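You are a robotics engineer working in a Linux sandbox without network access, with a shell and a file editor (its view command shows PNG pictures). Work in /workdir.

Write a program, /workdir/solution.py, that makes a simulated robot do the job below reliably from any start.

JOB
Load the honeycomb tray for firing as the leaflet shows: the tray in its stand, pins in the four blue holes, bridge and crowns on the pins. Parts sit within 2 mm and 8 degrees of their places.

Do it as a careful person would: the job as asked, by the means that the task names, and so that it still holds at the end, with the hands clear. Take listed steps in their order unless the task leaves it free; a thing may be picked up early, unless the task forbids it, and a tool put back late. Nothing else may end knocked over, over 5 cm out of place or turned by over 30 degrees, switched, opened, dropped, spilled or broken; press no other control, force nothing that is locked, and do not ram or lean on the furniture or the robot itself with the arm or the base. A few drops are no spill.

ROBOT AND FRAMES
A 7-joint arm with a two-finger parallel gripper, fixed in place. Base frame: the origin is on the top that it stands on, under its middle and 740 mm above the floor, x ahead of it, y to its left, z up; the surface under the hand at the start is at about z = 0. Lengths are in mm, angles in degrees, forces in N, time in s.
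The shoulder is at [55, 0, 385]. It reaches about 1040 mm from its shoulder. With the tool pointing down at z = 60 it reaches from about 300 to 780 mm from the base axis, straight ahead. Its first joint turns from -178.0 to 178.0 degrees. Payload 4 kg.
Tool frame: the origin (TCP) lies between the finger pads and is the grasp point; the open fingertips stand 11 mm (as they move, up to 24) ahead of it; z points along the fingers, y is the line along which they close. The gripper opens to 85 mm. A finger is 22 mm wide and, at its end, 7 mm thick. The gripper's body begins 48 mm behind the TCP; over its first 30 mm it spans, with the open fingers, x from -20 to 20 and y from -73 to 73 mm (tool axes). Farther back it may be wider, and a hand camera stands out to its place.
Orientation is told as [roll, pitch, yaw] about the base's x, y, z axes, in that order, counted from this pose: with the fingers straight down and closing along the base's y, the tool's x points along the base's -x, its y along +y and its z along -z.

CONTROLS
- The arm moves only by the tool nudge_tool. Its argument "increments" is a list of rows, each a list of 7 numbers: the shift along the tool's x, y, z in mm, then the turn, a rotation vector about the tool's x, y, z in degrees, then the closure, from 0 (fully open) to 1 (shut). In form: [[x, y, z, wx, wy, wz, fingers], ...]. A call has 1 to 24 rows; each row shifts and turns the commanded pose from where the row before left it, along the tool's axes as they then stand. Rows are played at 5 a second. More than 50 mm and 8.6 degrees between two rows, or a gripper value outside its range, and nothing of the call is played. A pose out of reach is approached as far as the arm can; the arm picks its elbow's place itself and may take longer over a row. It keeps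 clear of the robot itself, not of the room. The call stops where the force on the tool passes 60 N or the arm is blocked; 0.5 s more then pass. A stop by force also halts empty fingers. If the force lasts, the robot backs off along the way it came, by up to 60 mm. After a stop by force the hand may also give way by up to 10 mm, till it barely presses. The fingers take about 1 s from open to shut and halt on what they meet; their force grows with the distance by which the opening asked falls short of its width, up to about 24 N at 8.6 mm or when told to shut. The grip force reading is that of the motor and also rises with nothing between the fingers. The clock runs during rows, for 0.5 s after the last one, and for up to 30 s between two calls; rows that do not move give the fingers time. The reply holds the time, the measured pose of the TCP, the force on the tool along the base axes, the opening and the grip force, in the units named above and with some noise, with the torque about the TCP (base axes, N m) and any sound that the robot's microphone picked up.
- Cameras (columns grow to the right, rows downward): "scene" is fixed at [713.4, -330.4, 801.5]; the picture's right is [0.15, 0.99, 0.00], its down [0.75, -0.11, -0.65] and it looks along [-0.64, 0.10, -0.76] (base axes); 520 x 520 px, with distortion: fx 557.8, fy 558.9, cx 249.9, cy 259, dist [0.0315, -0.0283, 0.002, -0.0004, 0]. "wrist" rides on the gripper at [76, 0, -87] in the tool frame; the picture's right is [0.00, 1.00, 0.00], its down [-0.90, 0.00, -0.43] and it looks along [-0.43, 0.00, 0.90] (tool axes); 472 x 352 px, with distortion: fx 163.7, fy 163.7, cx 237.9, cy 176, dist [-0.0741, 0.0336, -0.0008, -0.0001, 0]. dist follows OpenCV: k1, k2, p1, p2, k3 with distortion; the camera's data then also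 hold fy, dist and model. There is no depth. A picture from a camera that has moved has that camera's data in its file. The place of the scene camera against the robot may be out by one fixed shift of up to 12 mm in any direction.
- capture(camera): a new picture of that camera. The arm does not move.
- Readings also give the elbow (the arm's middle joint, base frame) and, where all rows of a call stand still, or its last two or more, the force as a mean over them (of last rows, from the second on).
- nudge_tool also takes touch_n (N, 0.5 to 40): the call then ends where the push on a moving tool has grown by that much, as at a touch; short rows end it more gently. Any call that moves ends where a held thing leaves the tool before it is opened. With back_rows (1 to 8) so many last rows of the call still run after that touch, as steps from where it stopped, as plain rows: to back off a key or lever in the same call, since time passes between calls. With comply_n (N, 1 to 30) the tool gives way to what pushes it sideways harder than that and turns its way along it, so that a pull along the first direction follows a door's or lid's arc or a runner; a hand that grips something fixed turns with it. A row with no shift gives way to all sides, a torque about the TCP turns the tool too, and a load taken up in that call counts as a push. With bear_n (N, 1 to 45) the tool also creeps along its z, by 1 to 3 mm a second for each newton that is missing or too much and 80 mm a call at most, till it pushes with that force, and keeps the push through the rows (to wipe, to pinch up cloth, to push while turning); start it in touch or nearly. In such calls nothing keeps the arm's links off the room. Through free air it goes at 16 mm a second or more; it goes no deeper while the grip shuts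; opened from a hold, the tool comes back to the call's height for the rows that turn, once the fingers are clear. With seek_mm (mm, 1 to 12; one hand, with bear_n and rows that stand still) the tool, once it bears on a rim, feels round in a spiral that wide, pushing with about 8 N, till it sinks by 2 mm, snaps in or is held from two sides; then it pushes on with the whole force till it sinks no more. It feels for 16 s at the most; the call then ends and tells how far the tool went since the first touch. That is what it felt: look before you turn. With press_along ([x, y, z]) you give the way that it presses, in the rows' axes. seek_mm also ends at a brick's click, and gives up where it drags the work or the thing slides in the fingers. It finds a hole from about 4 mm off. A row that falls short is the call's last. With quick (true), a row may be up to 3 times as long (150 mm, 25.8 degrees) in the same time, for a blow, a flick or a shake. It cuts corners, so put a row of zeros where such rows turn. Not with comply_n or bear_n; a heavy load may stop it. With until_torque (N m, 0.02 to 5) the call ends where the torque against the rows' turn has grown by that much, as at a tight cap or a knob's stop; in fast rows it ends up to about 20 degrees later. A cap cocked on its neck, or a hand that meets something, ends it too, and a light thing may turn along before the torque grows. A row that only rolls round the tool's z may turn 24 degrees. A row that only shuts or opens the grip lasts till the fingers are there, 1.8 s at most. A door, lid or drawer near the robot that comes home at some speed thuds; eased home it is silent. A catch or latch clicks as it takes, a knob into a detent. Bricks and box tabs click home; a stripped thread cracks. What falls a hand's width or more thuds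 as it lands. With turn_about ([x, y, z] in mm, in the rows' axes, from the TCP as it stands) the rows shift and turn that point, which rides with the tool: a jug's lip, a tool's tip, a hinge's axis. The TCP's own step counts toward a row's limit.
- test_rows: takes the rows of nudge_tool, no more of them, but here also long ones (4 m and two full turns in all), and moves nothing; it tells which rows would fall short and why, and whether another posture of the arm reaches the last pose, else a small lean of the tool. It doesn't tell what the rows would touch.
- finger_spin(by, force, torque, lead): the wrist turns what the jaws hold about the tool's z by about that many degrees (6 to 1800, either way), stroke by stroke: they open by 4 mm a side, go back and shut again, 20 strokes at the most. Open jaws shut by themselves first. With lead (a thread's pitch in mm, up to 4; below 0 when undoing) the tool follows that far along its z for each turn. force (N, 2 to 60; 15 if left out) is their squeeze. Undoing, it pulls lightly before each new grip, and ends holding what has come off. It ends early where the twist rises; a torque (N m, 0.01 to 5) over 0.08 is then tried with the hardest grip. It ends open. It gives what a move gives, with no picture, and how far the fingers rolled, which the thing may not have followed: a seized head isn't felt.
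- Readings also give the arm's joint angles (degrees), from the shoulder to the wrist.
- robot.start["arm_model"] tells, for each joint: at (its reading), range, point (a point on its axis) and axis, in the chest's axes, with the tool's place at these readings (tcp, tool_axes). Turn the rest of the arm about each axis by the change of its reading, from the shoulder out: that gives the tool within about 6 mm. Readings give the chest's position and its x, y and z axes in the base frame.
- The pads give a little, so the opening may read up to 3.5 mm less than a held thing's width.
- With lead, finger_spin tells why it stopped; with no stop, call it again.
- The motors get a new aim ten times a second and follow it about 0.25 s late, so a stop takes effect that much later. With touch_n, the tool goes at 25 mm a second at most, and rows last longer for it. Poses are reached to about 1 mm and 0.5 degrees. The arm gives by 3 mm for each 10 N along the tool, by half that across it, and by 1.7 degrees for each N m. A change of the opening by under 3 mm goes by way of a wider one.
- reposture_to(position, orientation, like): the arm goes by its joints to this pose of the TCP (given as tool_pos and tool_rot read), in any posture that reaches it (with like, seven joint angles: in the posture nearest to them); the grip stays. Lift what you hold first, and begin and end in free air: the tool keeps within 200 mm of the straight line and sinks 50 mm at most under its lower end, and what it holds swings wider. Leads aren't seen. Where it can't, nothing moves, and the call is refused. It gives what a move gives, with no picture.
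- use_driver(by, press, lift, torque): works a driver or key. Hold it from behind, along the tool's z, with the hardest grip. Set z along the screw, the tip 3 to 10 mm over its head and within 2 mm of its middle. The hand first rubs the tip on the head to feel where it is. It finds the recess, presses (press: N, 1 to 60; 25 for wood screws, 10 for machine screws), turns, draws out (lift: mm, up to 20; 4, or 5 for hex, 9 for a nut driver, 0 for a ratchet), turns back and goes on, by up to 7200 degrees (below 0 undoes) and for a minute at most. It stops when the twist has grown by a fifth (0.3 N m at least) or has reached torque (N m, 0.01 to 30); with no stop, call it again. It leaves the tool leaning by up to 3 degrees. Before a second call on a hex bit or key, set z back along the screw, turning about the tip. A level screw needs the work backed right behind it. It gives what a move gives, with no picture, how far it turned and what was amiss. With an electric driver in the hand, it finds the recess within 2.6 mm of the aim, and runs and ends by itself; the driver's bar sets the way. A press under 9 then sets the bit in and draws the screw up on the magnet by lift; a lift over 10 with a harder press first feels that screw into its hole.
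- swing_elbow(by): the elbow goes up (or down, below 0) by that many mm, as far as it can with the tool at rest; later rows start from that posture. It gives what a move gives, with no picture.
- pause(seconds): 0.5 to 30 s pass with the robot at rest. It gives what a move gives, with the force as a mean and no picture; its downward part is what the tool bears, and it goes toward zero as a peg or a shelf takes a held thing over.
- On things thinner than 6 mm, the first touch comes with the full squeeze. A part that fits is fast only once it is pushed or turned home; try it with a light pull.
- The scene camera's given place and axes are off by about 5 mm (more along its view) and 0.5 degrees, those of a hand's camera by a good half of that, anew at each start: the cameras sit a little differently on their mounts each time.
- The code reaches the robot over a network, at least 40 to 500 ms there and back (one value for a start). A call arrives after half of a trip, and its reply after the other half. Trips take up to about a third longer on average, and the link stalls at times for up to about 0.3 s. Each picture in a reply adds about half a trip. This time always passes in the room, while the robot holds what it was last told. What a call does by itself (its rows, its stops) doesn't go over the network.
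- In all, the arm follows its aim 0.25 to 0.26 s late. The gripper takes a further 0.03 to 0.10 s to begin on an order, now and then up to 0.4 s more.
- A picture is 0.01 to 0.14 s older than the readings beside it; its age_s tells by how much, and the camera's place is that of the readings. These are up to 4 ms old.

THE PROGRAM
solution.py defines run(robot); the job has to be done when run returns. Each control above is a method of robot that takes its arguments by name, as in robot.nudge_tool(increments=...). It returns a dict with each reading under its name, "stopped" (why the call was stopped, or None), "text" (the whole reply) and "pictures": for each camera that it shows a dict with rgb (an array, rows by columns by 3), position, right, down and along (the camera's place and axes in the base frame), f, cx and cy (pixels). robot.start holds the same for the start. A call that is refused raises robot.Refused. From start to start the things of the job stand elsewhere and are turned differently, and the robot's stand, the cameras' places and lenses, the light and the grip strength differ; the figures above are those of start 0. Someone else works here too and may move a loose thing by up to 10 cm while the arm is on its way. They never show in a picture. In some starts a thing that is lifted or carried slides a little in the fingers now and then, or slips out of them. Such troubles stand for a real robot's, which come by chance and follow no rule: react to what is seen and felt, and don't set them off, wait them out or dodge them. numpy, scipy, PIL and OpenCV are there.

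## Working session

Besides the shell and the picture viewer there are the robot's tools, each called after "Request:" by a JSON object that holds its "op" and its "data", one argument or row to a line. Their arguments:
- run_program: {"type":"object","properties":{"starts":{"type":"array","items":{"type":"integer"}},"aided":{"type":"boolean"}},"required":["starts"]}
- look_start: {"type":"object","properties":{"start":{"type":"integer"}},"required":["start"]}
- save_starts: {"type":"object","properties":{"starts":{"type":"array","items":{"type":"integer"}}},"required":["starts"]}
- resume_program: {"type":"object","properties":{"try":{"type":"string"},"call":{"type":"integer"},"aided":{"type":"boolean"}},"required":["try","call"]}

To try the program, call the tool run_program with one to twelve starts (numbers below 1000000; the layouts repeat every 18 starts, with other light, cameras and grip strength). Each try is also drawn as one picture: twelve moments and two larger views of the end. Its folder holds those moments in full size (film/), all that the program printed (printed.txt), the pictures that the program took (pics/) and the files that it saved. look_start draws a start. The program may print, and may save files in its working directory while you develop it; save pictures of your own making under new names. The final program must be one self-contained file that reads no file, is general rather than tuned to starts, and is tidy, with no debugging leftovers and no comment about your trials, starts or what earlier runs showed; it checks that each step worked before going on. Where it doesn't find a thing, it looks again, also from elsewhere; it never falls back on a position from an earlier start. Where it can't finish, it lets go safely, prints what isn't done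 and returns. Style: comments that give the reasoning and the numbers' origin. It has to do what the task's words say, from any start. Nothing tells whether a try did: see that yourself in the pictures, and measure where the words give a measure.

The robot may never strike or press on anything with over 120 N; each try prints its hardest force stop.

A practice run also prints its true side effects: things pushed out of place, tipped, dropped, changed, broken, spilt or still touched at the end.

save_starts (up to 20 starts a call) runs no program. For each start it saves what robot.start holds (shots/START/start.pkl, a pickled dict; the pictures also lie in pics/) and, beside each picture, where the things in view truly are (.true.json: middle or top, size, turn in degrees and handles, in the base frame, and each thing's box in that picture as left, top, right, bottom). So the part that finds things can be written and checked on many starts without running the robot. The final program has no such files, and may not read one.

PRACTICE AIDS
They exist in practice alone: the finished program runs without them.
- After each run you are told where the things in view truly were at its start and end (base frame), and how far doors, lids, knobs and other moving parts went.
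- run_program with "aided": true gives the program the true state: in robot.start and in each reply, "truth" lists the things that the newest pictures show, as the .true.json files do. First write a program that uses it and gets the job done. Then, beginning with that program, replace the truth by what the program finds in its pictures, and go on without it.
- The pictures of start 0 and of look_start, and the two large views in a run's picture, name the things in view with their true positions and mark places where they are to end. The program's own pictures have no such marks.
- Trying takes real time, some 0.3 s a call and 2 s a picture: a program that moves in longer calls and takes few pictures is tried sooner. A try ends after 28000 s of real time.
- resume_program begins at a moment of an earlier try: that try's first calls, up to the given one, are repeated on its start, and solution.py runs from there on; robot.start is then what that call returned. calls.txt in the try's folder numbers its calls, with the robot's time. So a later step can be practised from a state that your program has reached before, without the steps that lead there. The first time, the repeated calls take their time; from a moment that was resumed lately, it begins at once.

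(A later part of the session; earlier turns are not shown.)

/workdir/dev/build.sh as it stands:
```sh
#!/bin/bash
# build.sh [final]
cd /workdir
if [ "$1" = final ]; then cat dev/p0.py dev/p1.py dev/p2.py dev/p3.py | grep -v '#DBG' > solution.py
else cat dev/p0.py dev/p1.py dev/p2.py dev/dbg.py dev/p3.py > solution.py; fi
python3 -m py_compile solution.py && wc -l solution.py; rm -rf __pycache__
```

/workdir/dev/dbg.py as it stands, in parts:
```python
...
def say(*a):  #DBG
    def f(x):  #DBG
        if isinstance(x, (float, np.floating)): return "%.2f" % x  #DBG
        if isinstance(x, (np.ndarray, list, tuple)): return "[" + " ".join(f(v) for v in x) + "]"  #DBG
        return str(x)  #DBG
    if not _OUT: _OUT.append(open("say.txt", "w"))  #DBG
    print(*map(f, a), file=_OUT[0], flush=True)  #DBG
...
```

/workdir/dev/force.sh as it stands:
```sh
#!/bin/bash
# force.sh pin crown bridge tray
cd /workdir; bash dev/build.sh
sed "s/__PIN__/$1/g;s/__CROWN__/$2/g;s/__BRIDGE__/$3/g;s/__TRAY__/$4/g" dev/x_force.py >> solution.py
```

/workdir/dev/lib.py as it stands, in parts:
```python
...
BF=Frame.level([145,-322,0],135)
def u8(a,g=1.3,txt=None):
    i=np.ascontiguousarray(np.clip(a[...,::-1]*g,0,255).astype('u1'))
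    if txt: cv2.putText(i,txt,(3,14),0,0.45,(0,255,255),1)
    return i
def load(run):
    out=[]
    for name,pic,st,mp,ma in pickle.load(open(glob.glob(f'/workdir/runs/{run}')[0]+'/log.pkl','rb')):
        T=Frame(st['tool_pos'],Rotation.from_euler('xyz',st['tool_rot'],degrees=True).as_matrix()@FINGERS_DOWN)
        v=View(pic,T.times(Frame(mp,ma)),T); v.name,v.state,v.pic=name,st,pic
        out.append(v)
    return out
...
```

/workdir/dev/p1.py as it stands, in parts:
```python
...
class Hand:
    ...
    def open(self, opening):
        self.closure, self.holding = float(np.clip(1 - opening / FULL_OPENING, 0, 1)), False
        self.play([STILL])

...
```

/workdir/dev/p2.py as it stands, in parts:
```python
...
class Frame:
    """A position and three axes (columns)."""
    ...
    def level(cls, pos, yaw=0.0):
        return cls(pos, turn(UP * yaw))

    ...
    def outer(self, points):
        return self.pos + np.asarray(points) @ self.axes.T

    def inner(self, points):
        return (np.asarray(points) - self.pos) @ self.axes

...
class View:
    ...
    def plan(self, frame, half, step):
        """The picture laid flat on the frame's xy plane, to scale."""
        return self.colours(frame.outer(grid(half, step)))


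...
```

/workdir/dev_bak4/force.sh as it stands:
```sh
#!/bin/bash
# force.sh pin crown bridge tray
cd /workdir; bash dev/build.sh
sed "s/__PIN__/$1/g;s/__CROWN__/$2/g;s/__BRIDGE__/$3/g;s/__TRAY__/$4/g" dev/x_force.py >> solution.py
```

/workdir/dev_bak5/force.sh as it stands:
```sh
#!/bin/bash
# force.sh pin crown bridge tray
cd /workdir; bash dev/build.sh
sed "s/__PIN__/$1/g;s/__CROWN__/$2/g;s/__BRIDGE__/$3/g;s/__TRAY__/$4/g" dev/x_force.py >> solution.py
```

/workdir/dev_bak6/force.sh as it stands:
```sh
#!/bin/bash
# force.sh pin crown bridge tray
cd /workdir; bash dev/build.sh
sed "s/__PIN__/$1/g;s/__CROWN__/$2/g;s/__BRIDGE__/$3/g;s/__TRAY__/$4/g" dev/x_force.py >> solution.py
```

```bash
cd /workdir && for s in 140 142 144 147; do echo == $s; grep -A9 "PUSHED" runs/043_start$s/say.txt | grep "PUSHED\|BOARD\|RETRY\|^pin\|^crown\|^bridge\|inspect" | cut -c1-110; done
```

```text
== 140
PUSHED [[[-0.00 1.41 10.00] 135.00]]
inspect [2.00 2.00 1.00 1.00] [0.10 1.50 0.00] -0.80 0.15
crown [90.37 35.78 18.50] [-0.90 -0.05 0.00] -7.23
inspect [2.00 2.00 2.00 1.00] [0.07 1.22 0.00] -0.83 0.19
crown [130.15 35.33 18.50] [-0.06 0.00 0.00] 6.54
== 142
PUSHED [[[-0.00 4.24 10.00] 134.00]]
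BOARD MOVED [-3.00 -2.39 0.00] -1.17
inspect [1.00 1.00 1.00 0.00] [0.06 0.32 0.00] 0.07 0.14
pin [-180.86 41.74 32.00] [0.72 0.05 -0.00] 1.17
inspect [1.00 1.00 1.00 1.00] [-0.11 0.23 0.00] 0.16 0.16
bridge [110.48 -23.03 18.50] [-0.32 -0.54 0.00] 0.13
== 144
PUSHED [[[0.71 3.54 10.00] 134.00]]
BOARD MOVED [-2.79 -2.58 0.00] -0.91
inspect [1.00 1.00 0.00 0.00] [0.20 -0.26 0.00] -0.45 0.12
pin [-85.33 39.63 32.00] [0.38 -0.32 -0.00] 0.91
inspect [1.00 1.00 1.00 0.00] [0.18 -0.10 0.00] -0.59 0.12
pin [-180.98 40.81 32.00] [0.27 0.27 0.00] 0.91
== 147
PUSHED [[[-0.00 5.66 10.00] 134.00]]
BOARD MOVED [-3.88 -3.61 0.00] -1.48
inspect [2.00 2.00 2.00 1.00] [-0.22 0.11 0.00] -0.59 0.23
crown [131.08 36.85 18.50] [-0.10 -0.17 0.00] 10.15
inspect [2.00 2.00 2.00 2.00] [-0.19 0.18 0.00] -0.64 0.13
```

```bash
cd /workdir && bash dev/force.sh 0.5 0.4 0.4 0
```

```text
1551 solution.py
```

Request:
{"op": "run_program", "data": {
  "starts": [136,137,139,148,149,85],
  "aided": true
}}

```text
start 136: the program ran to its end; ended at 1186 s after 738 calls; force stops 0; side effects: none; picture: runs/044_start136/film.png
truly, at the start (base frame, mm): honeycomb tray middle [325.0, -257.0, 7.0], turned -12.0 degrees; firing pin middle [226.0, -452.0, 20.0], turned -45.0 degrees; firing pin middle [204.0, -430.0, 20.0], turned -45.0 degrees; firing pin middle [249.0, -475.0, 20.0], turned -45.0 degrees; unglazed crown middle [57.0, -283.0, 19.0], turned 135.0 degrees; unglazed crown middle [29.0, -254.0, 19.0], turned 135.0 degrees; porcelain bridge middle [85.0, -226.0, 19.0], turned 135.0 degrees; steel tray stand middle [145.0, -322.0, 16.0], turned 135.0 degrees; leaflet middle [-58.0, -527.0, 133.0], turned 134.0 degrees; firing board middle [145.0, -322.0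, 10.0], turned 135.0 degrees
truly, at the end (base frame, mm): honeycomb tray middle [146.0, -320.0, 29.0], turned 136.0 degrees; firing pin middle [142.0, -337.0, 40.0], turned -45.0 degrees; firing pin middle [175.0, -299.0, 24.0], turned -139.0 degrees; firing pin middle [129.0, -324.0, 40.0], turned 78.0 degrees; firing pin middle [146.0, -299.0, 40.0], turned -44.0 degrees; unglazed crown middle [57.0, -281.0, 19.0], turned 136.0 degrees; unglazed crown middle [29.0, -253.0, 19.0], turned 136.0 degrees; porcelain bridge middle [85.0, -224.0, 19.0], turned 135.0 degrees; steel tray stand middle [146.0, -320.0, 16.0], turned 135.0 degrees; firing board middle [146.0, -320.0, 10.0], turned 135.0 degrees; leaflet middle [-58.0, -527.0, 133.0], turned 134.0 degrees; folded teal shirt middle [470.0, -652.0, 29.0], turned 136.0 degrees; folded teal shirt middle [467.0, -659.0, 9.0], turned 134.0 degrees
A step failed: it slipped out of the fingers.
Fetching a fallen pin.
A step failed: dropped.
Fetching a fallen pin.
A step failed: dropped.
Fetching a fallen pin.
A step failed: the fingers closed to 0.0 mm instead of 4.8 mm.
A step failed: a pin was not found.
A step failed: a pin was not found.
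A step failed: a pin was not found.
A step failed: a pin was not found.
A step failed: a pin was not found.
A step failed: a pin was not found.
A step failed: a pin was not found.
A step failed: a pin was not found.
A step failed: a pin was not found.
A step failed: a pin was not found.
Fetching a fallen pin.
A step failed: the fingers closed to 0.0 mm instead of 4.8 mm.
A step failed: a pin was not found.
A step failed: a pin was not found.
Fetching a fallen pin.
A step failed: it does not come free.
Stopped: it does not come free. Not in place: pin, bridge, crown, crown.

start 137: the program ran to its end; ended at 564 s after 346 calls; force stops 0; side effects: none; picture: runs/044_start137/film.png
truly, at the start (base frame, mm): honeycomb tray middle [182.0, -480.0, 11.0], turned 63.0 degrees; firing pin middle [226.0, -452.0, 20.0], turned -45.0 degrees; firing pin middle [204.0, -430.0, 20.0], turned -45.0 degrees; firing pin middle [181.0, -407.0, 20.0], turned -45.0 degrees; firing pin middle [249.0, -475.0, 20.0], turned -45.0 degrees; unglazed crown middle [57.0, -283.0, 19.0], turned 135.0 degrees; unglazed crown middle [29.0, -254.0, 19.0], turned 135.0 degrees; porcelain bridge middle [85.0, -226.0, 19.0], turned 135.0 degrees; leaflet middle [-90.0, -453.0, 133.0], turned 128.0 degrees; steel tray stand middle [145.0, -322.0, 16.0], turned 135.0 degrees; firing board middle [145.0, -322.0, 10.0], turned 135.0 degrees
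truly, at the end (base frame, mm): honeycomb tray middle [145.0, -322.0, 29.0], turned 135.0 degrees; firing pin middle [145.0, -300.0, 40.0], turned -24.0 degrees; unglazed crown middle [145.0, -301.0, 57.0], turned -41.0 degrees; unglazed crown middle [166.0, -322.0, 51.0], turned 135.0 degrees; porcelain bridge middle [135.0, -333.0, 51.0], turned 135.0 degrees; steel tray stand middle [146.0, -322.0, 16.0], turned 135.0 degrees; firing board middle [145.0, -322.0, 10.0], turned 135.0 degrees; leaflet middle [-90.0, -453.0, 133.0], turned 128.0 degrees
A step failed: it slipped out of the fingers.
A step failed: dropped.
Fetching a fallen bridge.
A step failed: dropped.
Fetching a fallen crown.
A step failed: it slipped out of the fingers.
Fetching a fallen crown.

start 139: the program ran to its end; ended at 1193 s after 732 calls; force stops 0; side effects: none; picture: runs/044_start139/film.png
truly, at the start (base frame, mm): honeycomb tray middle [314.0, -361.0, 11.0], turned -176.0 degrees; firing pin middle [226.0, -452.0, 20.0], turned -45.0 degrees; firing pin middle [204.0, -430.0, 20.0], turned -45.0 degrees; firing pin middle [181.0, -407.0, 20.0], turned -45.0 degrees; firing pin middle [249.0, -475.0, 20.0], turned -45.0 degrees; unglazed crown middle [57.0, -283.0, 19.0], turned 135.0 degrees; unglazed crown middle [29.0, -254.0, 19.0], turned 135.0 degrees; porcelain bridge middle [85.0, -226.0, 19.0], turned 135.0 degrees; leaflet middle [-86.0, -459.0, 133.0], turned 128.0 degrees; steel tray stand middle [145.0, -322.0, 16.0], turned 135.0 degrees; firing board middle [145.0, -322.0, 10.0], turned 135.0 degrees
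truly, at the end (base frame, mm): honeycomb tray middle [145.0, -321.0, 29.0], turned 135.0 degrees; firing pin middle [145.0, -300.0, 40.0], turned -45.0 degrees; firing pin middle [284.0, -395.0, 8.0], turned 150.0 degrees; firing pin middle [141.0, -338.0, 40.0], turned -10.0 degrees; firing pin middle [167.0, -321.0, 40.0], turned -28.0 degrees; unglazed crown middle [57.0, -283.0, 19.0], turned 135.0 degrees; unglazed crown middle [29.0, -254.0, 19.0], turned 135.0 degrees; porcelain bridge middle [269.0, -390.0, 11.0], turned -138.0 degrees; steel tray stand middle [145.0, -322.0, 16.0], turned 135.0 degrees; firing board middle [145.0, -322.0, 10.0], turned 135.0 degrees; folded teal shirt middle [470.0, -652.0, 29.0], turned 136.0 degrees; folded teal shirt middle [467.0, -659.0, 9.0], turned 134.0 degrees; leaflet middle [-86.0, -459.0, 133.0], turned 128.0 degrees
A step failed: dropped.
Fetching a fallen pin.
A step failed: dropped.
Fetching a fallen pin.
A step failed: dropped.
Fetching a fallen pin.
A step failed: the fingers met something on their way to the part.
Fetching a fallen pin.
A step failed: the fingers had no room round a fallen pin.
Fetching a fallen pin.
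Fetching a fallen pin.
A step failed: the fingers had no room round a fallen pin.
Fetching a fallen pin.
A step failed: the fingers closed to 0.0 mm instead of 4.8 mm.
Fetching a fallen pin.
A step failed: the fingers closed to 0.1 mm instead of 4.8 mm.
Fetching a fallen pin.
A step failed: the fingers closed to 0.0 mm instead of 4.8 mm.
Fetching a fallen pin.
A step failed: the fingers closed to 0.0 mm instead of 4.8 mm.
Fetching a fallen pin.
A step failed: the fingers closed to 0.0 mm instead of 4.8 mm.
Fetching a fallen pin.
A step failed: the fingers closed to 0.1 mm instead of 4.8 mm.
Fetching a fallen pin.
A step failed: the fingers closed to 0.2 mm instead of 4.8 mm.
Fetching a fallen pin.
A step failed: the fingers closed to 0.2 mm instead of 4.8 mm.
Stopped: the fingers closed to 0.2 mm instead of 4.8 mm. Not in place: pin, bridge, crown, crown.

start 148: the program ran to its end; ended at 1068 s after 616 calls; force stops 0; side effects: none; picture: runs/044_start148/film.png
truly, at the start (base frame, mm): honeycomb tray middle [199.0, -198.0, 7.0], turned -11.0 degrees; firing pin middle [226.0, -452.0, 20.0], turned -45.0 degrees; firing pin middle [204.0, -430.0, 20.0], turned -45.0 degrees; firing pin middle [181.0, -407.0, 20.0], turned -45.0 degrees; firing pin middle [249.0, -475.0, 20.0], turned -45.0 degrees; unglazed crown middle [57.0, -283.0, 19.0], turned 135.0 degrees; unglazed crown middle [29.0, -254.0, 19.0], turned 135.0 degrees; porcelain bridge middle [85.0, -226.0, 19.0], turned 135.0 degrees; leaflet middle [-48.0, -476.0, 133.0], turned 147.0 degrees; steel tray stand middle [145.0, -322.0, 16.0], turned 135.0 degrees; firing board middle [145.0, -322.0, 10.0], turned 135.0 degrees
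truly, at the end (base frame, mm): honeycomb tray middle [146.0, -322.0, 29.0], turned 135.0 degrees; unglazed crown middle [145.0, -300.0, 51.0], turned -41.0 degrees; unglazed crown middle [167.0, -321.0, 51.0], turned 135.0 degrees; porcelain bridge middle [135.0, -332.0, 51.0], turned 135.0 degrees; steel tray stand middle [145.0, -322.0, 16.0], turned 135.0 degrees; firing board middle [145.0, -322.0, 10.0], turned 135.0 degrees; leaflet middle [-48.0, -476.0, 133.0], turned 147.0 degrees
A step failed: dropped.
Fetching a fallen pin.
A step failed: dropped.
Fetching a fallen pin.
A step failed: dropped.
Fetching a fallen pin.
A step failed: dropped.
Fetching a fallen pin.
A step failed: dropped.
Fetching a fallen bridge.
A step failed: dropped.
Fetching a fallen crown.

start 149: the program ran to its end; ended at 931 s after 491 calls; force stops 0; side effects: none; picture: runs/044_start149/film.png
truly, at the start (base frame, mm): honeycomb tray middle [26.0, -378.0, 7.0], turned 66.0 degrees; firing pin middle [226.0, -452.0, 20.0], turned -45.0 degrees; firing pin middle [204.0, -430.0, 20.0], turned -45.0 degrees; firing pin middle [181.0, -407.0, 20.0], turned -45.0 degrees; firing pin middle [249.0, -475.0, 20.0], turned -45.0 degrees; unglazed crown middle [57.0, -283.0, 19.0], turned 135.0 degrees; unglazed crown middle [29.0, -254.0, 19.0], turned 135.0 degrees; porcelain bridge middle [85.0, -226.0, 19.0], turned 135.0 degrees; leaflet middle [-63.0, -513.0, 133.0], turned 138.0 degrees; steel tray stand middle [145.0, -322.0, 16.0], turned 135.0 degrees; firing board middle [145.0, -322.0, 10.0], turned 135.0 degrees
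truly, at the end (base frame, mm): honeycomb tray middle [146.0, -322.0, 29.0], turned 135.0 degrees; firing pin middle [142.0, -339.0, 40.0], turned -45.0 degrees; firing pin middle [146.0, -301.0, 40.0], turned 14.0 degrees; firing pin middle [167.0, -322.0, 40.0], turned 83.0 degrees; unglazed crown middle [147.0, -301.0, 51.0], turned 135.0 degrees; unglazed crown middle [167.0, -322.0, 51.0], turned 140.0 degrees; porcelain bridge middle [135.0, -332.0, 51.0], turned 136.0 degrees; steel tray stand middle [145.0, -322.0, 16.0], turned 135.0 degrees; firing board middle [145.0, -322.0, 10.0], turned 135.0 degrees; leaflet middle [-63.0, -513.0, 133.0], turned 138.0 degrees
A step failed: dropped.
Fetching a fallen pin.
A step failed: the fingers met something on their way to the part.
Fetching a fallen pin.
A step failed: the fingers had no room round a fallen pin.
Fetching a fallen pin.
A step failed: dropped.
Fetching a fallen pin.
A step failed: it slipped out of the fingers.
Fetching a fallen pin.
A step failed: dropped.
Fetching a fallen crown.

start 85: the program ran to its end; ended at 817 s after 505 calls; force stops 0; side effects: none; picture: runs/044_start85/film.png
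truly, at the start (base frame, mm): honeycomb tray middle [314.0, -361.0, 11.0], turned -176.0 degrees; firing pin middle [226.0, -452.0, 20.0], turned -45.0 degrees; firing pin middle [204.0, -430.0, 20.0], turned -45.0 degrees; firing pin middle [181.0, -407.0, 20.0], turned -45.0 degrees; firing pin middle [249.0, -475.0, 20.0], turned -45.0 degrees; unglazed crown middle [57.0, -283.0, 19.0], turned 135.0 degrees; unglazed crown middle [29.0, -254.0, 19.0], turned 135.0 degrees; porcelain bridge middle [85.0, -226.0, 19.0], turned 135.0 degrees; leaflet middle [-86.0, -459.0, 133.0], turned 128.0 degrees; steel tray stand middle [145.0, -322.0, 16.0], turned 135.0 degrees; firing board middle [145.0, -322.0, 10.0], turned 135.0 degrees
truly, at the end (base frame, mm): honeycomb tray middle [143.0, -321.0, 29.0], turned 135.0 degrees; firing pin middle [223.0, -452.0, 20.0], turned -45.0 degrees; firing pin middle [209.0, -440.0, 9.0], turned 68.0 degrees; firing pin middle [126.0, -325.0, 40.0], turned 94.0 degrees; firing pin middle [246.0, -475.0, 20.0], turned -45.0 degrees; unglazed crown middle [55.0, -281.0, 19.0], turned 135.0 degrees; unglazed crown middle [27.0, -252.0, 19.0], turned 134.0 degrees; porcelain bridge middle [83.0, -224.0, 19.0], turned 135.0 degrees; steel tray stand middle [143.0, -320.0, 16.0], turned 135.0 degrees; firing board middle [143.0, -320.0, 10.0], turned 135.0 degrees; leaflet middle [-86.0, -459.0, 133.0], turned 128.0 degrees
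A step failed: dropped.
Fetching a fallen pin.
A step failed: dropped.
Fetching a fallen pin.
A step failed: it does not come free.
Fetching a fallen pin.
A step failed: the fingers had no room round a fallen pin.
Fetching a fallen pin.
A step failed: the fingers had no room round a fallen pin.
Fetching a fallen pin.
A step failed: the fingers had no room round a fallen pin.
Fetching a fallen pin.
A step failed: the fingers had no room round a fallen pin.
Fetching a fallen pin.
A step failed: the fingers closed to 0.1 mm instead of 25.0 mm.
Fetching a fallen pin.
A step failed: the fingers closed to 0.1 mm instead of 25.0 mm.
Fetching a fallen pin.
A step failed: the fingers closed to 0.0 mm instead of 25.0 mm.
Fetching a fallen pin.
A step failed: the fingers had no room round a fallen pin.
Fetching a fallen pin.
A step failed: the fingers had no room round a fallen pin.
Fetching a fallen pin.
A step failed: it does not come free.
Fetching a fallen pin.
A step failed: the fingers closed to 0.0 mm instead of 4.8 mm.
Stopped: the fingers closed to 0.0 mm instead of 4.8 mm. Not in place: pin, pin, pin, bridge, crown, crown.
```

```bash
cd /workdir && f(){ grep -v "mount\|elbow\|pocket\|^board\|^spot\|^holders\|pin fits\|upright again\|straighten\|^tray\|^seated\|^grasp\|^in hand" runs/$1/say.txt | sed 's/\.\([0-9]\)[0-9]/.\1/g' | cut -c1-120; }; f 044_start136 | sed -n '/inspect \[1.0 1.0 1.0 0.0\]/,$p' | grep -v "inspect\|was not found" | head -40; echo; f 044_start137 | sed -n '/inspect \[2.0 2.0 1.0 1.0\]/,$p' | head -50
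```

```text
   new -210 6.0 [-188.2 53.6 10.0] -158.4
bring [-188.2 53.6 6.0] 0 9 0 4 swing 0.0
   floor at [-188.2 53.2 6.1] [-1.0 0.2 1.4]
RETRY the fingers closed to 0.0 mm instead of 4.8 mm [232.1 -496.1 30.1] [-184.7 61.5 30.1]
   new -210 10.7 [-169.0 35.3 10.0] -176.5
bring [-169.0 35.3 6.0] 150 0 0 4 swing 0.0
  ! 728  out of reach, approached as far as the arm can: row 1
gripped 12.1 40.9 [0.0 3.6 24.3] [-1.9 -4.8 0.6] []
RETRY it does not come free [239.9 -467.2 30.4] [-169.7 35.5 30.4]

inspect [2.0 2.0 1.0 1.0] [-0.2 0.5 0.0] 0.3 0.1
crown [90.3 34.5 18.5] [0.0 0.4 0.0] -6.8
gripped 9.4 20.3 [-0.3 0.4 21.8] [0.1 -0.7 0.4] [[135.0 1]]
FORCED DROP crown 2 3
      is [52.3 11.3 10.0] -10.0 177
      is [130.1 33.9 19.0] 135.0 0
RETRY dropped [145.0 -302.8 94.0] [13.5 -13.5 94.0]
inspect [2.0 2.0 1.0 1.0] [-0.1 0.4 0.0] 0.1 0.1
   new 0 114.9 [52.8 12.3 10.0] 79.6
   new 105 13.3 [109.6 -19.3 10.0] 136.0
   new 105 102.7 [51.6 11.6 10.0] 105.6
bring [52.8 12.3 6.0] 60 9 0 4 swing 0.0
   floor at [53.2 12.4 6.2] [-0.2 -0.3 0.2]
  ! 263 stopped in row 1: the held thing left the tool
RETRY it slipped out of the fingers [91.5 -287.9 31.3] [61.9 13.7 31.3]
inspect [2.0 2.0 1.0 1.0] [-0.5 0.3 0.0] 0.0 0.1
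   new 0 118.9 [47.0 23.7 10.0] 90.7
   new 0 14.2 [9.4 25.7 39.2] -176.8
   new 105 12.9 [109.1 -19.4 10.0] 140.3
   new 105 161.9 [44.5 22.5 10.0] 168.6
bring [47.0 23.7 6.0] 60 9 0 3.9 swing 0.0
   floor at [46.4 24.7 6.1] [-0.1 -0.5 0.0]
gripped 11.1 29.8 [8.8 -0.9 25.0] [-0.2 -0.6 -0.1] [[-27.0 119]]
   laid [-2.2 0.0 -0.7] [1.3 0.4 0.2]
   stance hollow -0.0 grooves 1.1
on spot [4.0 -2.2 4.0] -119.3 None [[-27.0 86]]
   floor at [-137.8 -32.4 6.0] [-0.5 -0.8 0.3]
gripped 7.9 24.1 [-0.4 0.2 25.4] [-0.5 -0.4 -0.2] [[-28.0 86]]
over [0.0 -0.1 3.1]
down [0.0 -1.1 -1.1] [0.1 -0.2 1.8] 7.9
down [0.2 -1.6 -1.3] [-0.7 -0.4 2.5] 7.9
  ! 320  the tool went since the first touch: [-1.2, 2.0, -0.3]
seek [-0.8 0.0 -1.9] [0.4 0.7 3.6]
inspect [2.0 2.0 2.0 1.0] [-0.0 0.3 0.0] -0.0 0.2
crown [130.0 34.5 18.5] [0.4 -0.0 0.0] 11.2
gripped 9.4 20.2 [-0.7 0.2 21.1] [-0.4 0.5 -0.5] [[135.0 0]]
over [-0.3 -0.1 2.8]
down [-0.2 -0.2 -6.3] [0.6 -0.3 1.3] 9.4
inspect [2.0 2.0 2.0 2.0] [-0.1 0.4 0.0] -0.0 0.1
```

```bash
cd /workdir && f(){ grep -v "mount\|elbow\|pocket\|^board\|^spot\|^holders\|pin fits\|upright again\|straighten\|^tray\|^seated\|^grasp\|^in hand" runs/$1/say.txt | sed 's/\.\([0-9]\)[0-9]/.\1/g' | cut -c1-120; }; f 044_start136 | grep -v "was not found" | grep -n "" | sed -n '/FORCED/,$p' | grep -A14 "FORCED" | tail -22; echo; f 044_start139 | sed -n '/inspect \[1.0 1.0 1.0 0.0\]/,$p' | grep -v inspect | head -56; grep -l "^seek" runs/03[2-7]*/say.txt runs/02[2-7]*/say.txt | wc -l
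```

```text
29:bring [-49.6 17.7 6.0] 270 -9 0 4 swing 0.0
30:gripped 24.8 40.2 [-9.2 -2.1 24.0] [-2.4 0.0 3.9] [[-77.0 89]]
31:   laid [0.3 1.2 -0.1] [0.6 -0.1 0.3]
32:on spot [-2.4 0.7 2.4] -165.7 -165.7 [[-76.0 90]]
33:bring [-136.5 -40.7 6.0] 0 0 0 4 swing 60.9
34:   floor at [-136.1 -40.9 6.2] [0.5 0.3 0.5]
--
50:FORCED DROP pin 5 5
51:      is [-9.1 14.8 40.0] -45.0 0
52:      is [-6.3 -36.0 24.0] -139.0 90
53:      is [-181.7 34.6 20.0] -45.0 0
54:RETRY dropped [144.4 -300.7 94.8] [15.4 -14.6 94.8]
55:inspect [1.0 1.0 0.0 0.0] [-0.1 0.1 0.0] 0.0 0.0
56:   new 0 13.2 [-2.4 -15.6 38.5] 159.4
57:bring [-2.4 -15.6 34.5] 0 0 0 4 swing 0.0
58:   floor at [-3.1 -15.1 35.2] [0.1 -0.1 -0.6]
59:RETRY the fingers closed to 0.0 mm instead of 4.8 mm [157.9 -313.5 59.2] [-3.1 -15.1 59.2]
60:inspect [1.0 1.0 0.0 0.0] [-0.3 0.0 0.0] 0.0 0.0
61:inspect [1.0 1.0 0.0 0.0] [-0.4 -0.2 0.0] 0.0 0.1
62:pin [-181.7 33.9 32.0] [-0.1 -0.2 0.0] 0.0
63:gripped 4.7 38.4 [0.1 -0.2 32.4] [0.7 -0.6 -0.7] [[-45.0 0]]
64:over [-0.2 -0.0 3.0]

pin [-181.6 34.4 32.0] [0.0 0.3 -0.0] 0.0
gripped 4.6 38.0 [-0.4 -0.6 33.1] [0.3 -0.5 -0.5] [[-45.0 0]]
FORCED DROP pin 3 6
      is [14.8 -14.8 40.0] -45.0 0
      is [8.4 15.5 40.0] -44.0 0
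      is [-9.1 14.8 40.0] -11.0 0
      is [-106.7 12.0 8.0] 29.0 90
RETRY dropped [181.2 -347.0 94.6] [-43.2 -7.9 94.6]
   new -105 136.4 [-105.8 11.1 10.0] 119.7
bring [-105.8 11.1 6.0] 0 4 0 3.1 swing 0.0
   floor at [-105.6 11.4 6.0] [0.1 0.0 -0.4]
gripped 5.2 37.8 [4.0 -0.2 24.4] [-0.3 -0.6 0.2] [[30.0 90]]
   laid [0.8 -0.7 0.1] [0.0 -0.2 0.9]
on spot [0.4 1.8 2.4] -60.1 -60.1 [[30.0 90]]
bring [-139.2 -39.0 6.0] 180 0 0 4 swing -44.6
   floor at [-138.8 -38.7 5.9] [-0.4 0.6 -0.2]
gripped 5.2 38.5 [0.2 -0.3 24.0] [0.1 0.6 0.2] [[30.0 90]]
   laid [0.0 0.4 0.3] [-0.7 0.0 0.7]
on spot [-0.5 0.8 2.4] -104.6 -104.6 [[-15.0 90]]
gripped 5.2 37.3 [-4.7 1.7 34.8] [2.5 0.0 2.5] []
over [0.0 0.4 3.8]
down [0.0 -0.2 -6.4] [-0.2 -0.3 0.8] 5.2
bridge [110.6 -25.1 18.5] [-0.4 0.3 0.0] 0.0
gripped 10.1 24.5 [-1.2 0.2 21.8] [-1.4 -0.9 0.0] [[137.0 2]]
FORCED DROP bridge 3 4
      is [11.3 8.4 40.0] 146.0 0
RETRY dropped [137.8 -335.6 95.4] [-4.5 14.7 95.4]
   new 0 54.9 [11.8 8.7 38.5] 150.8
   new 0 8.4 [7.2 19.2 38.5] -163.4
   new 105 8.1 [109.2 -20.0 10.0] 135.3
bring [11.8 8.7 34.5] 0 0 0 3.4 swing 0.0
   floor at [11.3 9.4 52.3] [0.2 0.4 2.1]
RETRY the fingers met something on their way to the part [130.6 -320.5 76.4] [11.2 9.1 76.4]
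   new 0 47.0 [11.5 8.6 38.5] 148.5
   new 0 8.1 [7.5 19.8 38.5] 156.3
   new 105 9.7 [109.4 -19.6 10.0] 139.6
bring [11.5 8.6 34.5] 0 0 0 3.5 swing 0.0
sweep [26.4 -5.0 35.5] -239.7 -149.7 3.2
RETRY the fingers had no room round a fallen pin [127.6 -308.1 60.3] [22.1 2.4 60.3]
   new 0 55.3 [9.4 6.2 38.5] 163.6
   new 0 13.0 [6.2 19.7 38.5] -154.9
   new 105 9.6 [109.1 -19.7 10.0] 133.9
bring [5.5 18.3 34.5] 0 4 0 4 swing 0.0
   floor at [4.9 18.5 44.0] [0.4 -0.2 2.1]
gripped 4.6 38.0 [3.4 1.2 33.8] [2.0 0.9 1.6] []
   laid [-0.2 -0.1 7.3] [-0.5 -0.8 0.7]
gripped 4.8 38.0 [0.6 -0.2 33.5] [0.1 -0.6 -0.3] [[-45.0 1]]
over [-0.1 -0.3 3.0]
down [-0.0 -0.4 0.2] [0.3 0.1 1.0] 4.8
down [0.1 -0.4 0.2] [0.6 -0.7 1.4] 4.8
  ! 398  the tool went since the first touch: [-2.4, -2.3, -0.3]
seek [-3.0 -3.1 -0.1] [-0.6 -1.3 2.0]
   new 0 52.8 [7.0 3.7 38.5] 163.7
   new 0 8.6 [8.6 21.2 38.5] 159.6
   new 105 10.0 [109.1 -19.9 10.0] 138.9
bring [7.0 3.7 34.5] 180 0 0 -0.1 swing 0.0
12
```

```bash
cd /workdir && f(){ grep -v "mount\|elbow\|pocket\|^board\|^spot\|^holders\|pin fits\|upright again\|straighten\|^tray\|^seated\|^grasp\|^in hand" runs/$1/say.txt | sed 's/\.\([0-9]\)[0-9]/.\1/g' | cut -c1-120; }; f 044_start85 | sed -n '/inspect \[1.0 0.0 0.0 0.0\]/,$p' | grep -v "inspect\|floor at" | head -70
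```

```text
pin [-117.7 34.1 32.0] [0.0 0.3 0.0] 0.0
gripped 4.9 19.2 [-0.3 -0.6 35.0] [-1.2 -0.2 1.0] [[-45.0 0]]
FORCED DROP pin 1 4
      is [-149.2 34.6 20.0] -45.0 0
      is [-129.4 33.2 14.0] 100.0 120
      is [8.4 15.5 40.0] 94.0 0
      is [-181.7 34.6 20.0] -45.0 0
RETRY dropped [157.1 -361.4 93.8] [-36.4 19.3 93.8]
   new -105 102.5 [-129.1 33.8 10.0] 125.6
bring [-129.1 33.8 6.0] 30 0 0 4 swing 0.0
gripped 12.5 21.9 [0.2 3.3 24.4] [2.4 4.0 2.4] [[55.0 116]]
RETRY it does not come free [212.6 -434.9 30.2] [-127.6 32.0 30.2]
   new 0 20.5 [25.3 26.5 38.8] 78.6
   new -105 126.1 [-131.2 34.2 10.0] 171.8
bring [-131.2 34.2 6.0] 300 0 0 4 swing 0.0
sweep [-133.1 11.8 7.0] -269.9 0.0 -0.5
RETRY the fingers had no room round a fallen pin [220.7 -434.9 30.1] [-133.3 26.3 30.1]
   new 0 34.6 [23.4 26.9 38.8] 96.3
   new -105 126.7 [-131.1 37.8 10.0] 163.1
   new -210 9.3 [-189.6 19.6 10.0] -143.1
bring [-131.1 37.8 6.0] 330 0 0 4 swing 0.0
sweep [-133.1 16.6 7.0] -269.9 0.0 -0.4
RETRY the fingers had no room round a fallen pin [220.7 -435.2 30.7] [-133.5 26.5 30.7]
   new 0 12.2 [27.6 21.0 38.8] 54.9
   new -105 132.6 [-130.8 38.3 10.0] 163.9
bring [-130.8 38.3 6.0] 330 0 0 4 swing 0.0
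sweep [-134.8 17.0 7.0] -269.9 0.0 -0.6
RETRY the fingers had no room round a fallen pin [220.7 -435.5 30.6] [-133.7 26.7 30.6]
   new 0 12.8 [27.4 23.9 38.8] 61.7
   new -105 128.8 [-131.1 38.1 10.0] 163.7
bring [-131.1 38.1 6.0] 330 0 0 4 swing 0.0
sweep [-133.1 16.9 7.0] -269.9 0.0 -0.4
RETRY the fingers had no room round a fallen pin [220.3 -435.3 31.3] [-133.3 26.8 31.3]
   new 0 24.8 [21.8 27.5 38.8] 90.1
   new -105 150.3 [-130.8 38.3 10.0] 163.4
   new -210 9.2 [-189.1 19.5 10.0] -135.3
bring [21.8 27.5 34.8] 90 0 0 4 swing 0.0
RETRY the fingers closed to 0.1 mm instead of 25.0 mm [111.0 -326.1 58.9] [21.1 26.9 58.9]
   new 0 13.3 [28.1 21.0 38.8] 50.4
   new -105 131.9 [-131.2 38.1 10.0] 163.4
bring [28.1 21.0 34.8] 90 0 0 4 swing 0.0
RETRY the fingers closed to 0.1 mm instead of 25.0 mm [110.4 -317.5 59.4] [27.6 21.2 59.4]
   new 0 31.0 [25.8 26.4 38.8] 82.0
   new -105 133.5 [-130.9 38.4 10.0] 163.6
bring [25.8 26.4 34.8] 90 0 0 4 swing 0.0
RETRY the fingers closed to 0.0 mm instead of 25.0 mm [107.9 -321.7 59.2] [26.4 26.0 59.2]
   new 0 10.4 [25.2 29.2 38.8] 90.4
   new -105 150.8 [-130.6 38.3 10.0] 163.8
bring [-130.6 38.3 6.0] 330 0 0 4 swing 0.0
sweep [-134.6 17.0 7.0] -269.9 0.0 -0.3
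RETRY the fingers had no room round a fallen pin [220.5 -435.7 30.3] [-133.7 27.0 30.3]
   new 0 17.7 [25.8 26.7 38.8] 80.8
   new -105 131.9 [-130.6 38.5 10.0] 163.6
bring [25.8 26.7 34.8] 90 0 0 4 swing 0.0
sweep [25.8 3.1 35.8] -269.9 -269.9 4.0
RETRY the fingers had no room round a fallen pin [104.0 -327.6 59.9] [25.0 32.9 59.9]
   new 0 16.3 [25.5 26.1 38.8] 74.1
   new -105 157.2 [-130.8 38.5 10.0] 163.8
bring [-130.8 38.5 6.0] 330 0 0 4 swing 0.0
gripped 11.3 21.9 [-2.2 0.4 24.9] [2.0 -1.6 0.3] [[69.0 88]]
RETRY it does not come free [211.1 -441.6 31.0] [-131.3 37.8 31.0]
   new 0 18.3 [29.0 -16.5 38.8] -136.0
   new 0 8.4 [44.1 -8.2 26.0] -146.1
   new 0 8.2 [6.8 11.7 38.8] 60.5
   new 0 11.6 [-11.1 12.5 38.8] -139.2
   new 0 9.3 [14.1 15.6 38.8] -140.9
   new -105 139.3 [-130.5 37.4 10.0] 161.7
   new 105 14.5 [42.9 -0.5 10.0] 45.8
   new -210 12.8 [-187.6 22.0 10.0] 63.1
   new -210 6.2 [-174.0 42.2 10.0] 76.5
```

```bash
cd /workdir && python3 - <<'E'
import glob,re,os
for f in sorted(glob.glob('runs/*/say.txt')):
    L=open(f).read().split('\n')
    run=f.split('/')[1]
    for i,l in enumerate(L):
        if l.startswith('RETRY') and 'slipped' in l:
            prev=[x for x in L[max(0,i-8):i] if x.startswith(('gripped','tray gripped'))]
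            if not prev: continue
            m=re.findall(r'\[([^\]]*)\]',l)
            z=float(m[0].split()[2])
            if z<45: continue
            nxt=next((x for x in L[i+1:i+9] if x.startswith(('bring','pin [','crown [','bridge ['))), '')
            print(run,prev[-1][:16],'|',m[-1],'->',nxt[:32])
E
```

```text
014_start9 gripped 5.00 26. | -181.87 34.37 95.10 -> 
015_start28 gripped 5.00 23. | -85.91 34.86 94.90 -> pin [-85.65 34.11 32.00]Traceback (most recent call last):
  File "<stdin>", line 10, in <module>
IndexError: list index out of range
```

```bash
cd /workdir && cat > /tmp/v.py <<'E'
exec(open('/workdir/dev/lib.py').read())
V=[v for v in load('044_start136') if v.name=='look_at_strip' and abs(BF.inner(v.camera.pos)[0])<8]
plane=Frame.level([145,-322,24],135)
a=[u8(v.plan(plane,55.,0.25),1.2,str(v.state['call'])) for v in (V[0],V[-3])]
V=[v for v in load('044_start85') if v.name=='look_at_strip' and abs(BF.inner(v.camera.pos)[0]+105)<8]
plane=Frame.level(BF.outer([-125,25,10]),135)
a+=[u8(v.plan(plane,55.,0.25),1.2,str(v.state['call'])) for v in (V[-3],)]
cv2.imwrite('/tmp/m.png',np.hstack(a))
E
python3 /tmp/v.py
```

```text
(no output)
```

View /tmp/m.png

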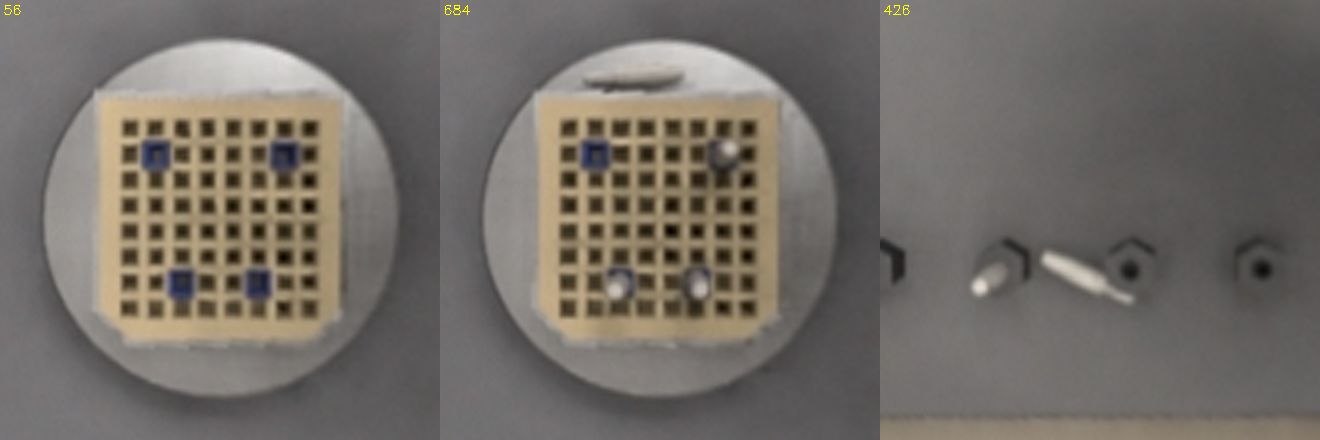

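```bash
cd /workdir && python3 - <<'E'
import glob,re,os
for f in sorted(glob.glob('runs/*/say.txt')):
    L=open(f).read().split('\n')
    run=f.split('/')[1]
    for i,l in enumerate(L):
        if l.startswith('RETRY') and 'slipped' in l:
            prev=[x for x in L[max(0,i-8):i] if x.startswith(('gripped','tray gripped'))]
            m=re.findall(r'\[([^\]]*)\]',l)
            if not prev or not m: continue
            z=float(m[0].split()[2])
            if z<45: continue
            nxt=next((x for x in L[i+1:i+9] if x.startswith(('bring','pin [','crown [','bridge ['))), '')
            n=sum(x.startswith(('gripped','tray gripped')) for x in L[:i])
            print(run[1:3]+run[9:],'n%d'%n,prev[-1][:12],'|',re.sub(r'\.\d+','',m[-1]),'->',re.sub(r'\.\d+','',nxt.split(']')[0]))
E
```

```text
149 n5 gripped 5.00 | -181 34 95 -> 
1528 n4 gripped 5.00 | -85 34 94 -> pin [-85 34 32
2148 n2 gripped 4.50 | -86 34 94 -> bring [-98 -22 6
2456 n7 gripped 5.40 | -118 35 94 -> pin [-117 34 32
2457 n10 gripped 4.80 | -163 -14 94 -> bring [-165 -14 6
2457 n13 gripped 4.70 | -118 34 95 -> pin [-117 34 32
2457 n19 gripped 5.00 | -163 -15 94 -> bring [-172 -31 6
2670 n3 gripped 5.10 | -85 34 94 -> pin [-85 34 32
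2780 n5 gripped 4.80 | -182 33 95 -> pin [-181 34 32
36115 n4 gripped 5.00 | -149 34 95 -> pin [-149 34 32
38130 n1 tray gripped | 47 -127 67 -> 
39145 n9 gripped 4.80 | -110 181 94 -> pin [-95 -13 32
40130 n8 gripped 4.80 | -137 -37 95 -> bring [-133 -37 6
40130 n12 gripped 4.80 | -182 34 95 -> pin [-181 34 32
40141 n4 gripped 5.10 | -136 -38 95 -> bring [-129 -35 6
40141 n12 gripped 4.70 | -156 96 94 -> bring [-141 88 0
42130 n9 gripped 4.60 | -149 35 95 -> pin [-149 33 32
42130 n11 gripped 5.10 | -18 -11 95 -> bring [22 -3 35
42141 n8 gripped 4.60 | -139 -37 94 -> bring [-141 -23 6
43142 n1 tray gripped | -148 -38 66 -> 
44136 n2 gripped 4.70 | -85 34 95 -> bring [-67 27 6
44137 n3 gripped 4.70 | -9 11 76 -> pin [-149 34 32
44149 n10 gripped 5.30 | -134 -39 46 -> bring [-133 -41 6
```

```bash
cd /workdir && python3 - <<'E'
import glob,re,os
G=[]
for f in sorted(glob.glob('runs/0[2-4]*/say.txt')):
    L=open(f).read().split('\n')
    run=f.split('/')[1]
    for i,l in enumerate(L):
        if l.startswith('seek'):
            prev=[x for x in L[max(0,i-9):i] if x.startswith('gripped')]
            nxt=next((x for x in L[i+1:i+4] if x.startswith('inspect')), '')
            ins=[x for x in L[:i] if x.startswith('inspect')]
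            s=lambda x:''.join(re.findall(r'(\d)\.00',x[8:30]))
            print(run[1:3]+'_'+run[9:],prev[-1][8:12] if prev else '','z',l.split(']')[0].split()[-1],s(ins[-1]),s(nxt),end=' | ')
        if 'stance' in l:
            nxt=L[i+1]
            m=re.search(r'\[\[(\S+) (\d+)\]',nxt)
            if m: G.append((int(m.group(2)),float(l.split()[-1]),float(l.split()[2])))
print()
print('upright',sorted(g for t,g,h in G if t<20))
print('lying',sorted(g for t,g,h in G if 60<t<120))
E
```

```text
22_50 9.70 z -5.78 2221 2222 | 23_52 9.90 z -1.34 1111 2211 | 23_54 9.90 z -6.33 1111 2211 | 23_54 9.40 z -7.53 2221 2222 | 24_57 5.30 z -4.28 1000 1100 | 24_60 4.80 z 1.15 0000 1000 | 24_60 5.30 z -5.29 1110 1111 | 24_60 9.40 z -8.65 2211 2221 | 25_63 9.50 z -6.25 1111 2211 | 25_64 9.10 z -8.20 2221 2222 | 25_66 9.80 z -2.31 2211 2211 | 25_66 9.50 z -6.51 2211 2221 | 25_66 9.80 z -6.01 2221 2222 | 26_71 8.30 z -6.42 2221 2222 | 27_75 10.0 z -5.90 1111 2211 | 27_77 5.10 z 5.34 0000 1000 | 27_77 9.90 z -5.55 1111 2211 | 27_83 4.80 z -7.59 1100 1110 | 40_130 4.70 z 8.23 1100 1110 | 42_130 5.20 z -8.41 1100 1100 | 42_144 4.90 z 11.81 0022 1022 | 42_146 4.60 z -5.64 1110 1111 | 43_140 9.40 z -5.59 1111 2211 | 43_140 8.90 z -5.78 2221 2222 | 44_137 9.90 z -7.10 1111 2211 | 44_137 7.90 z -1.90 2211 2221 | 44_139 4.80 z -0.15 0111 0111 | 
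upright [0.37, 0.84, 1.33, 1.7, 1.9, 2.27, 2.71, 3.38, 3.64, 3.82, 3.91, 3.98, 4.07, 4.32, 4.47, 5.06, 5.16, 5.22, 5.35, 5.47, 5.49, 5.52, 5.64, 8.59, 10.0]
lying [0.01, 0.03, 0.04, 0.06, 0.07, 0.09, 0.09, 0.1, 0.11, 0.11, 0.12, 0.13, 0.13, 0.16, 0.16, 0.2, 0.2, 0.22, 0.22, 0.23, 0.26, 0.27, 0.27, 0.28, 0.29, 0.37, 0.38, 0.44, 0.45, 0.48, 0.53, 0.54, 0.55, 0.55, 0.6, 0.6, 0.71, 0.78, 0.84, 1.19]
```

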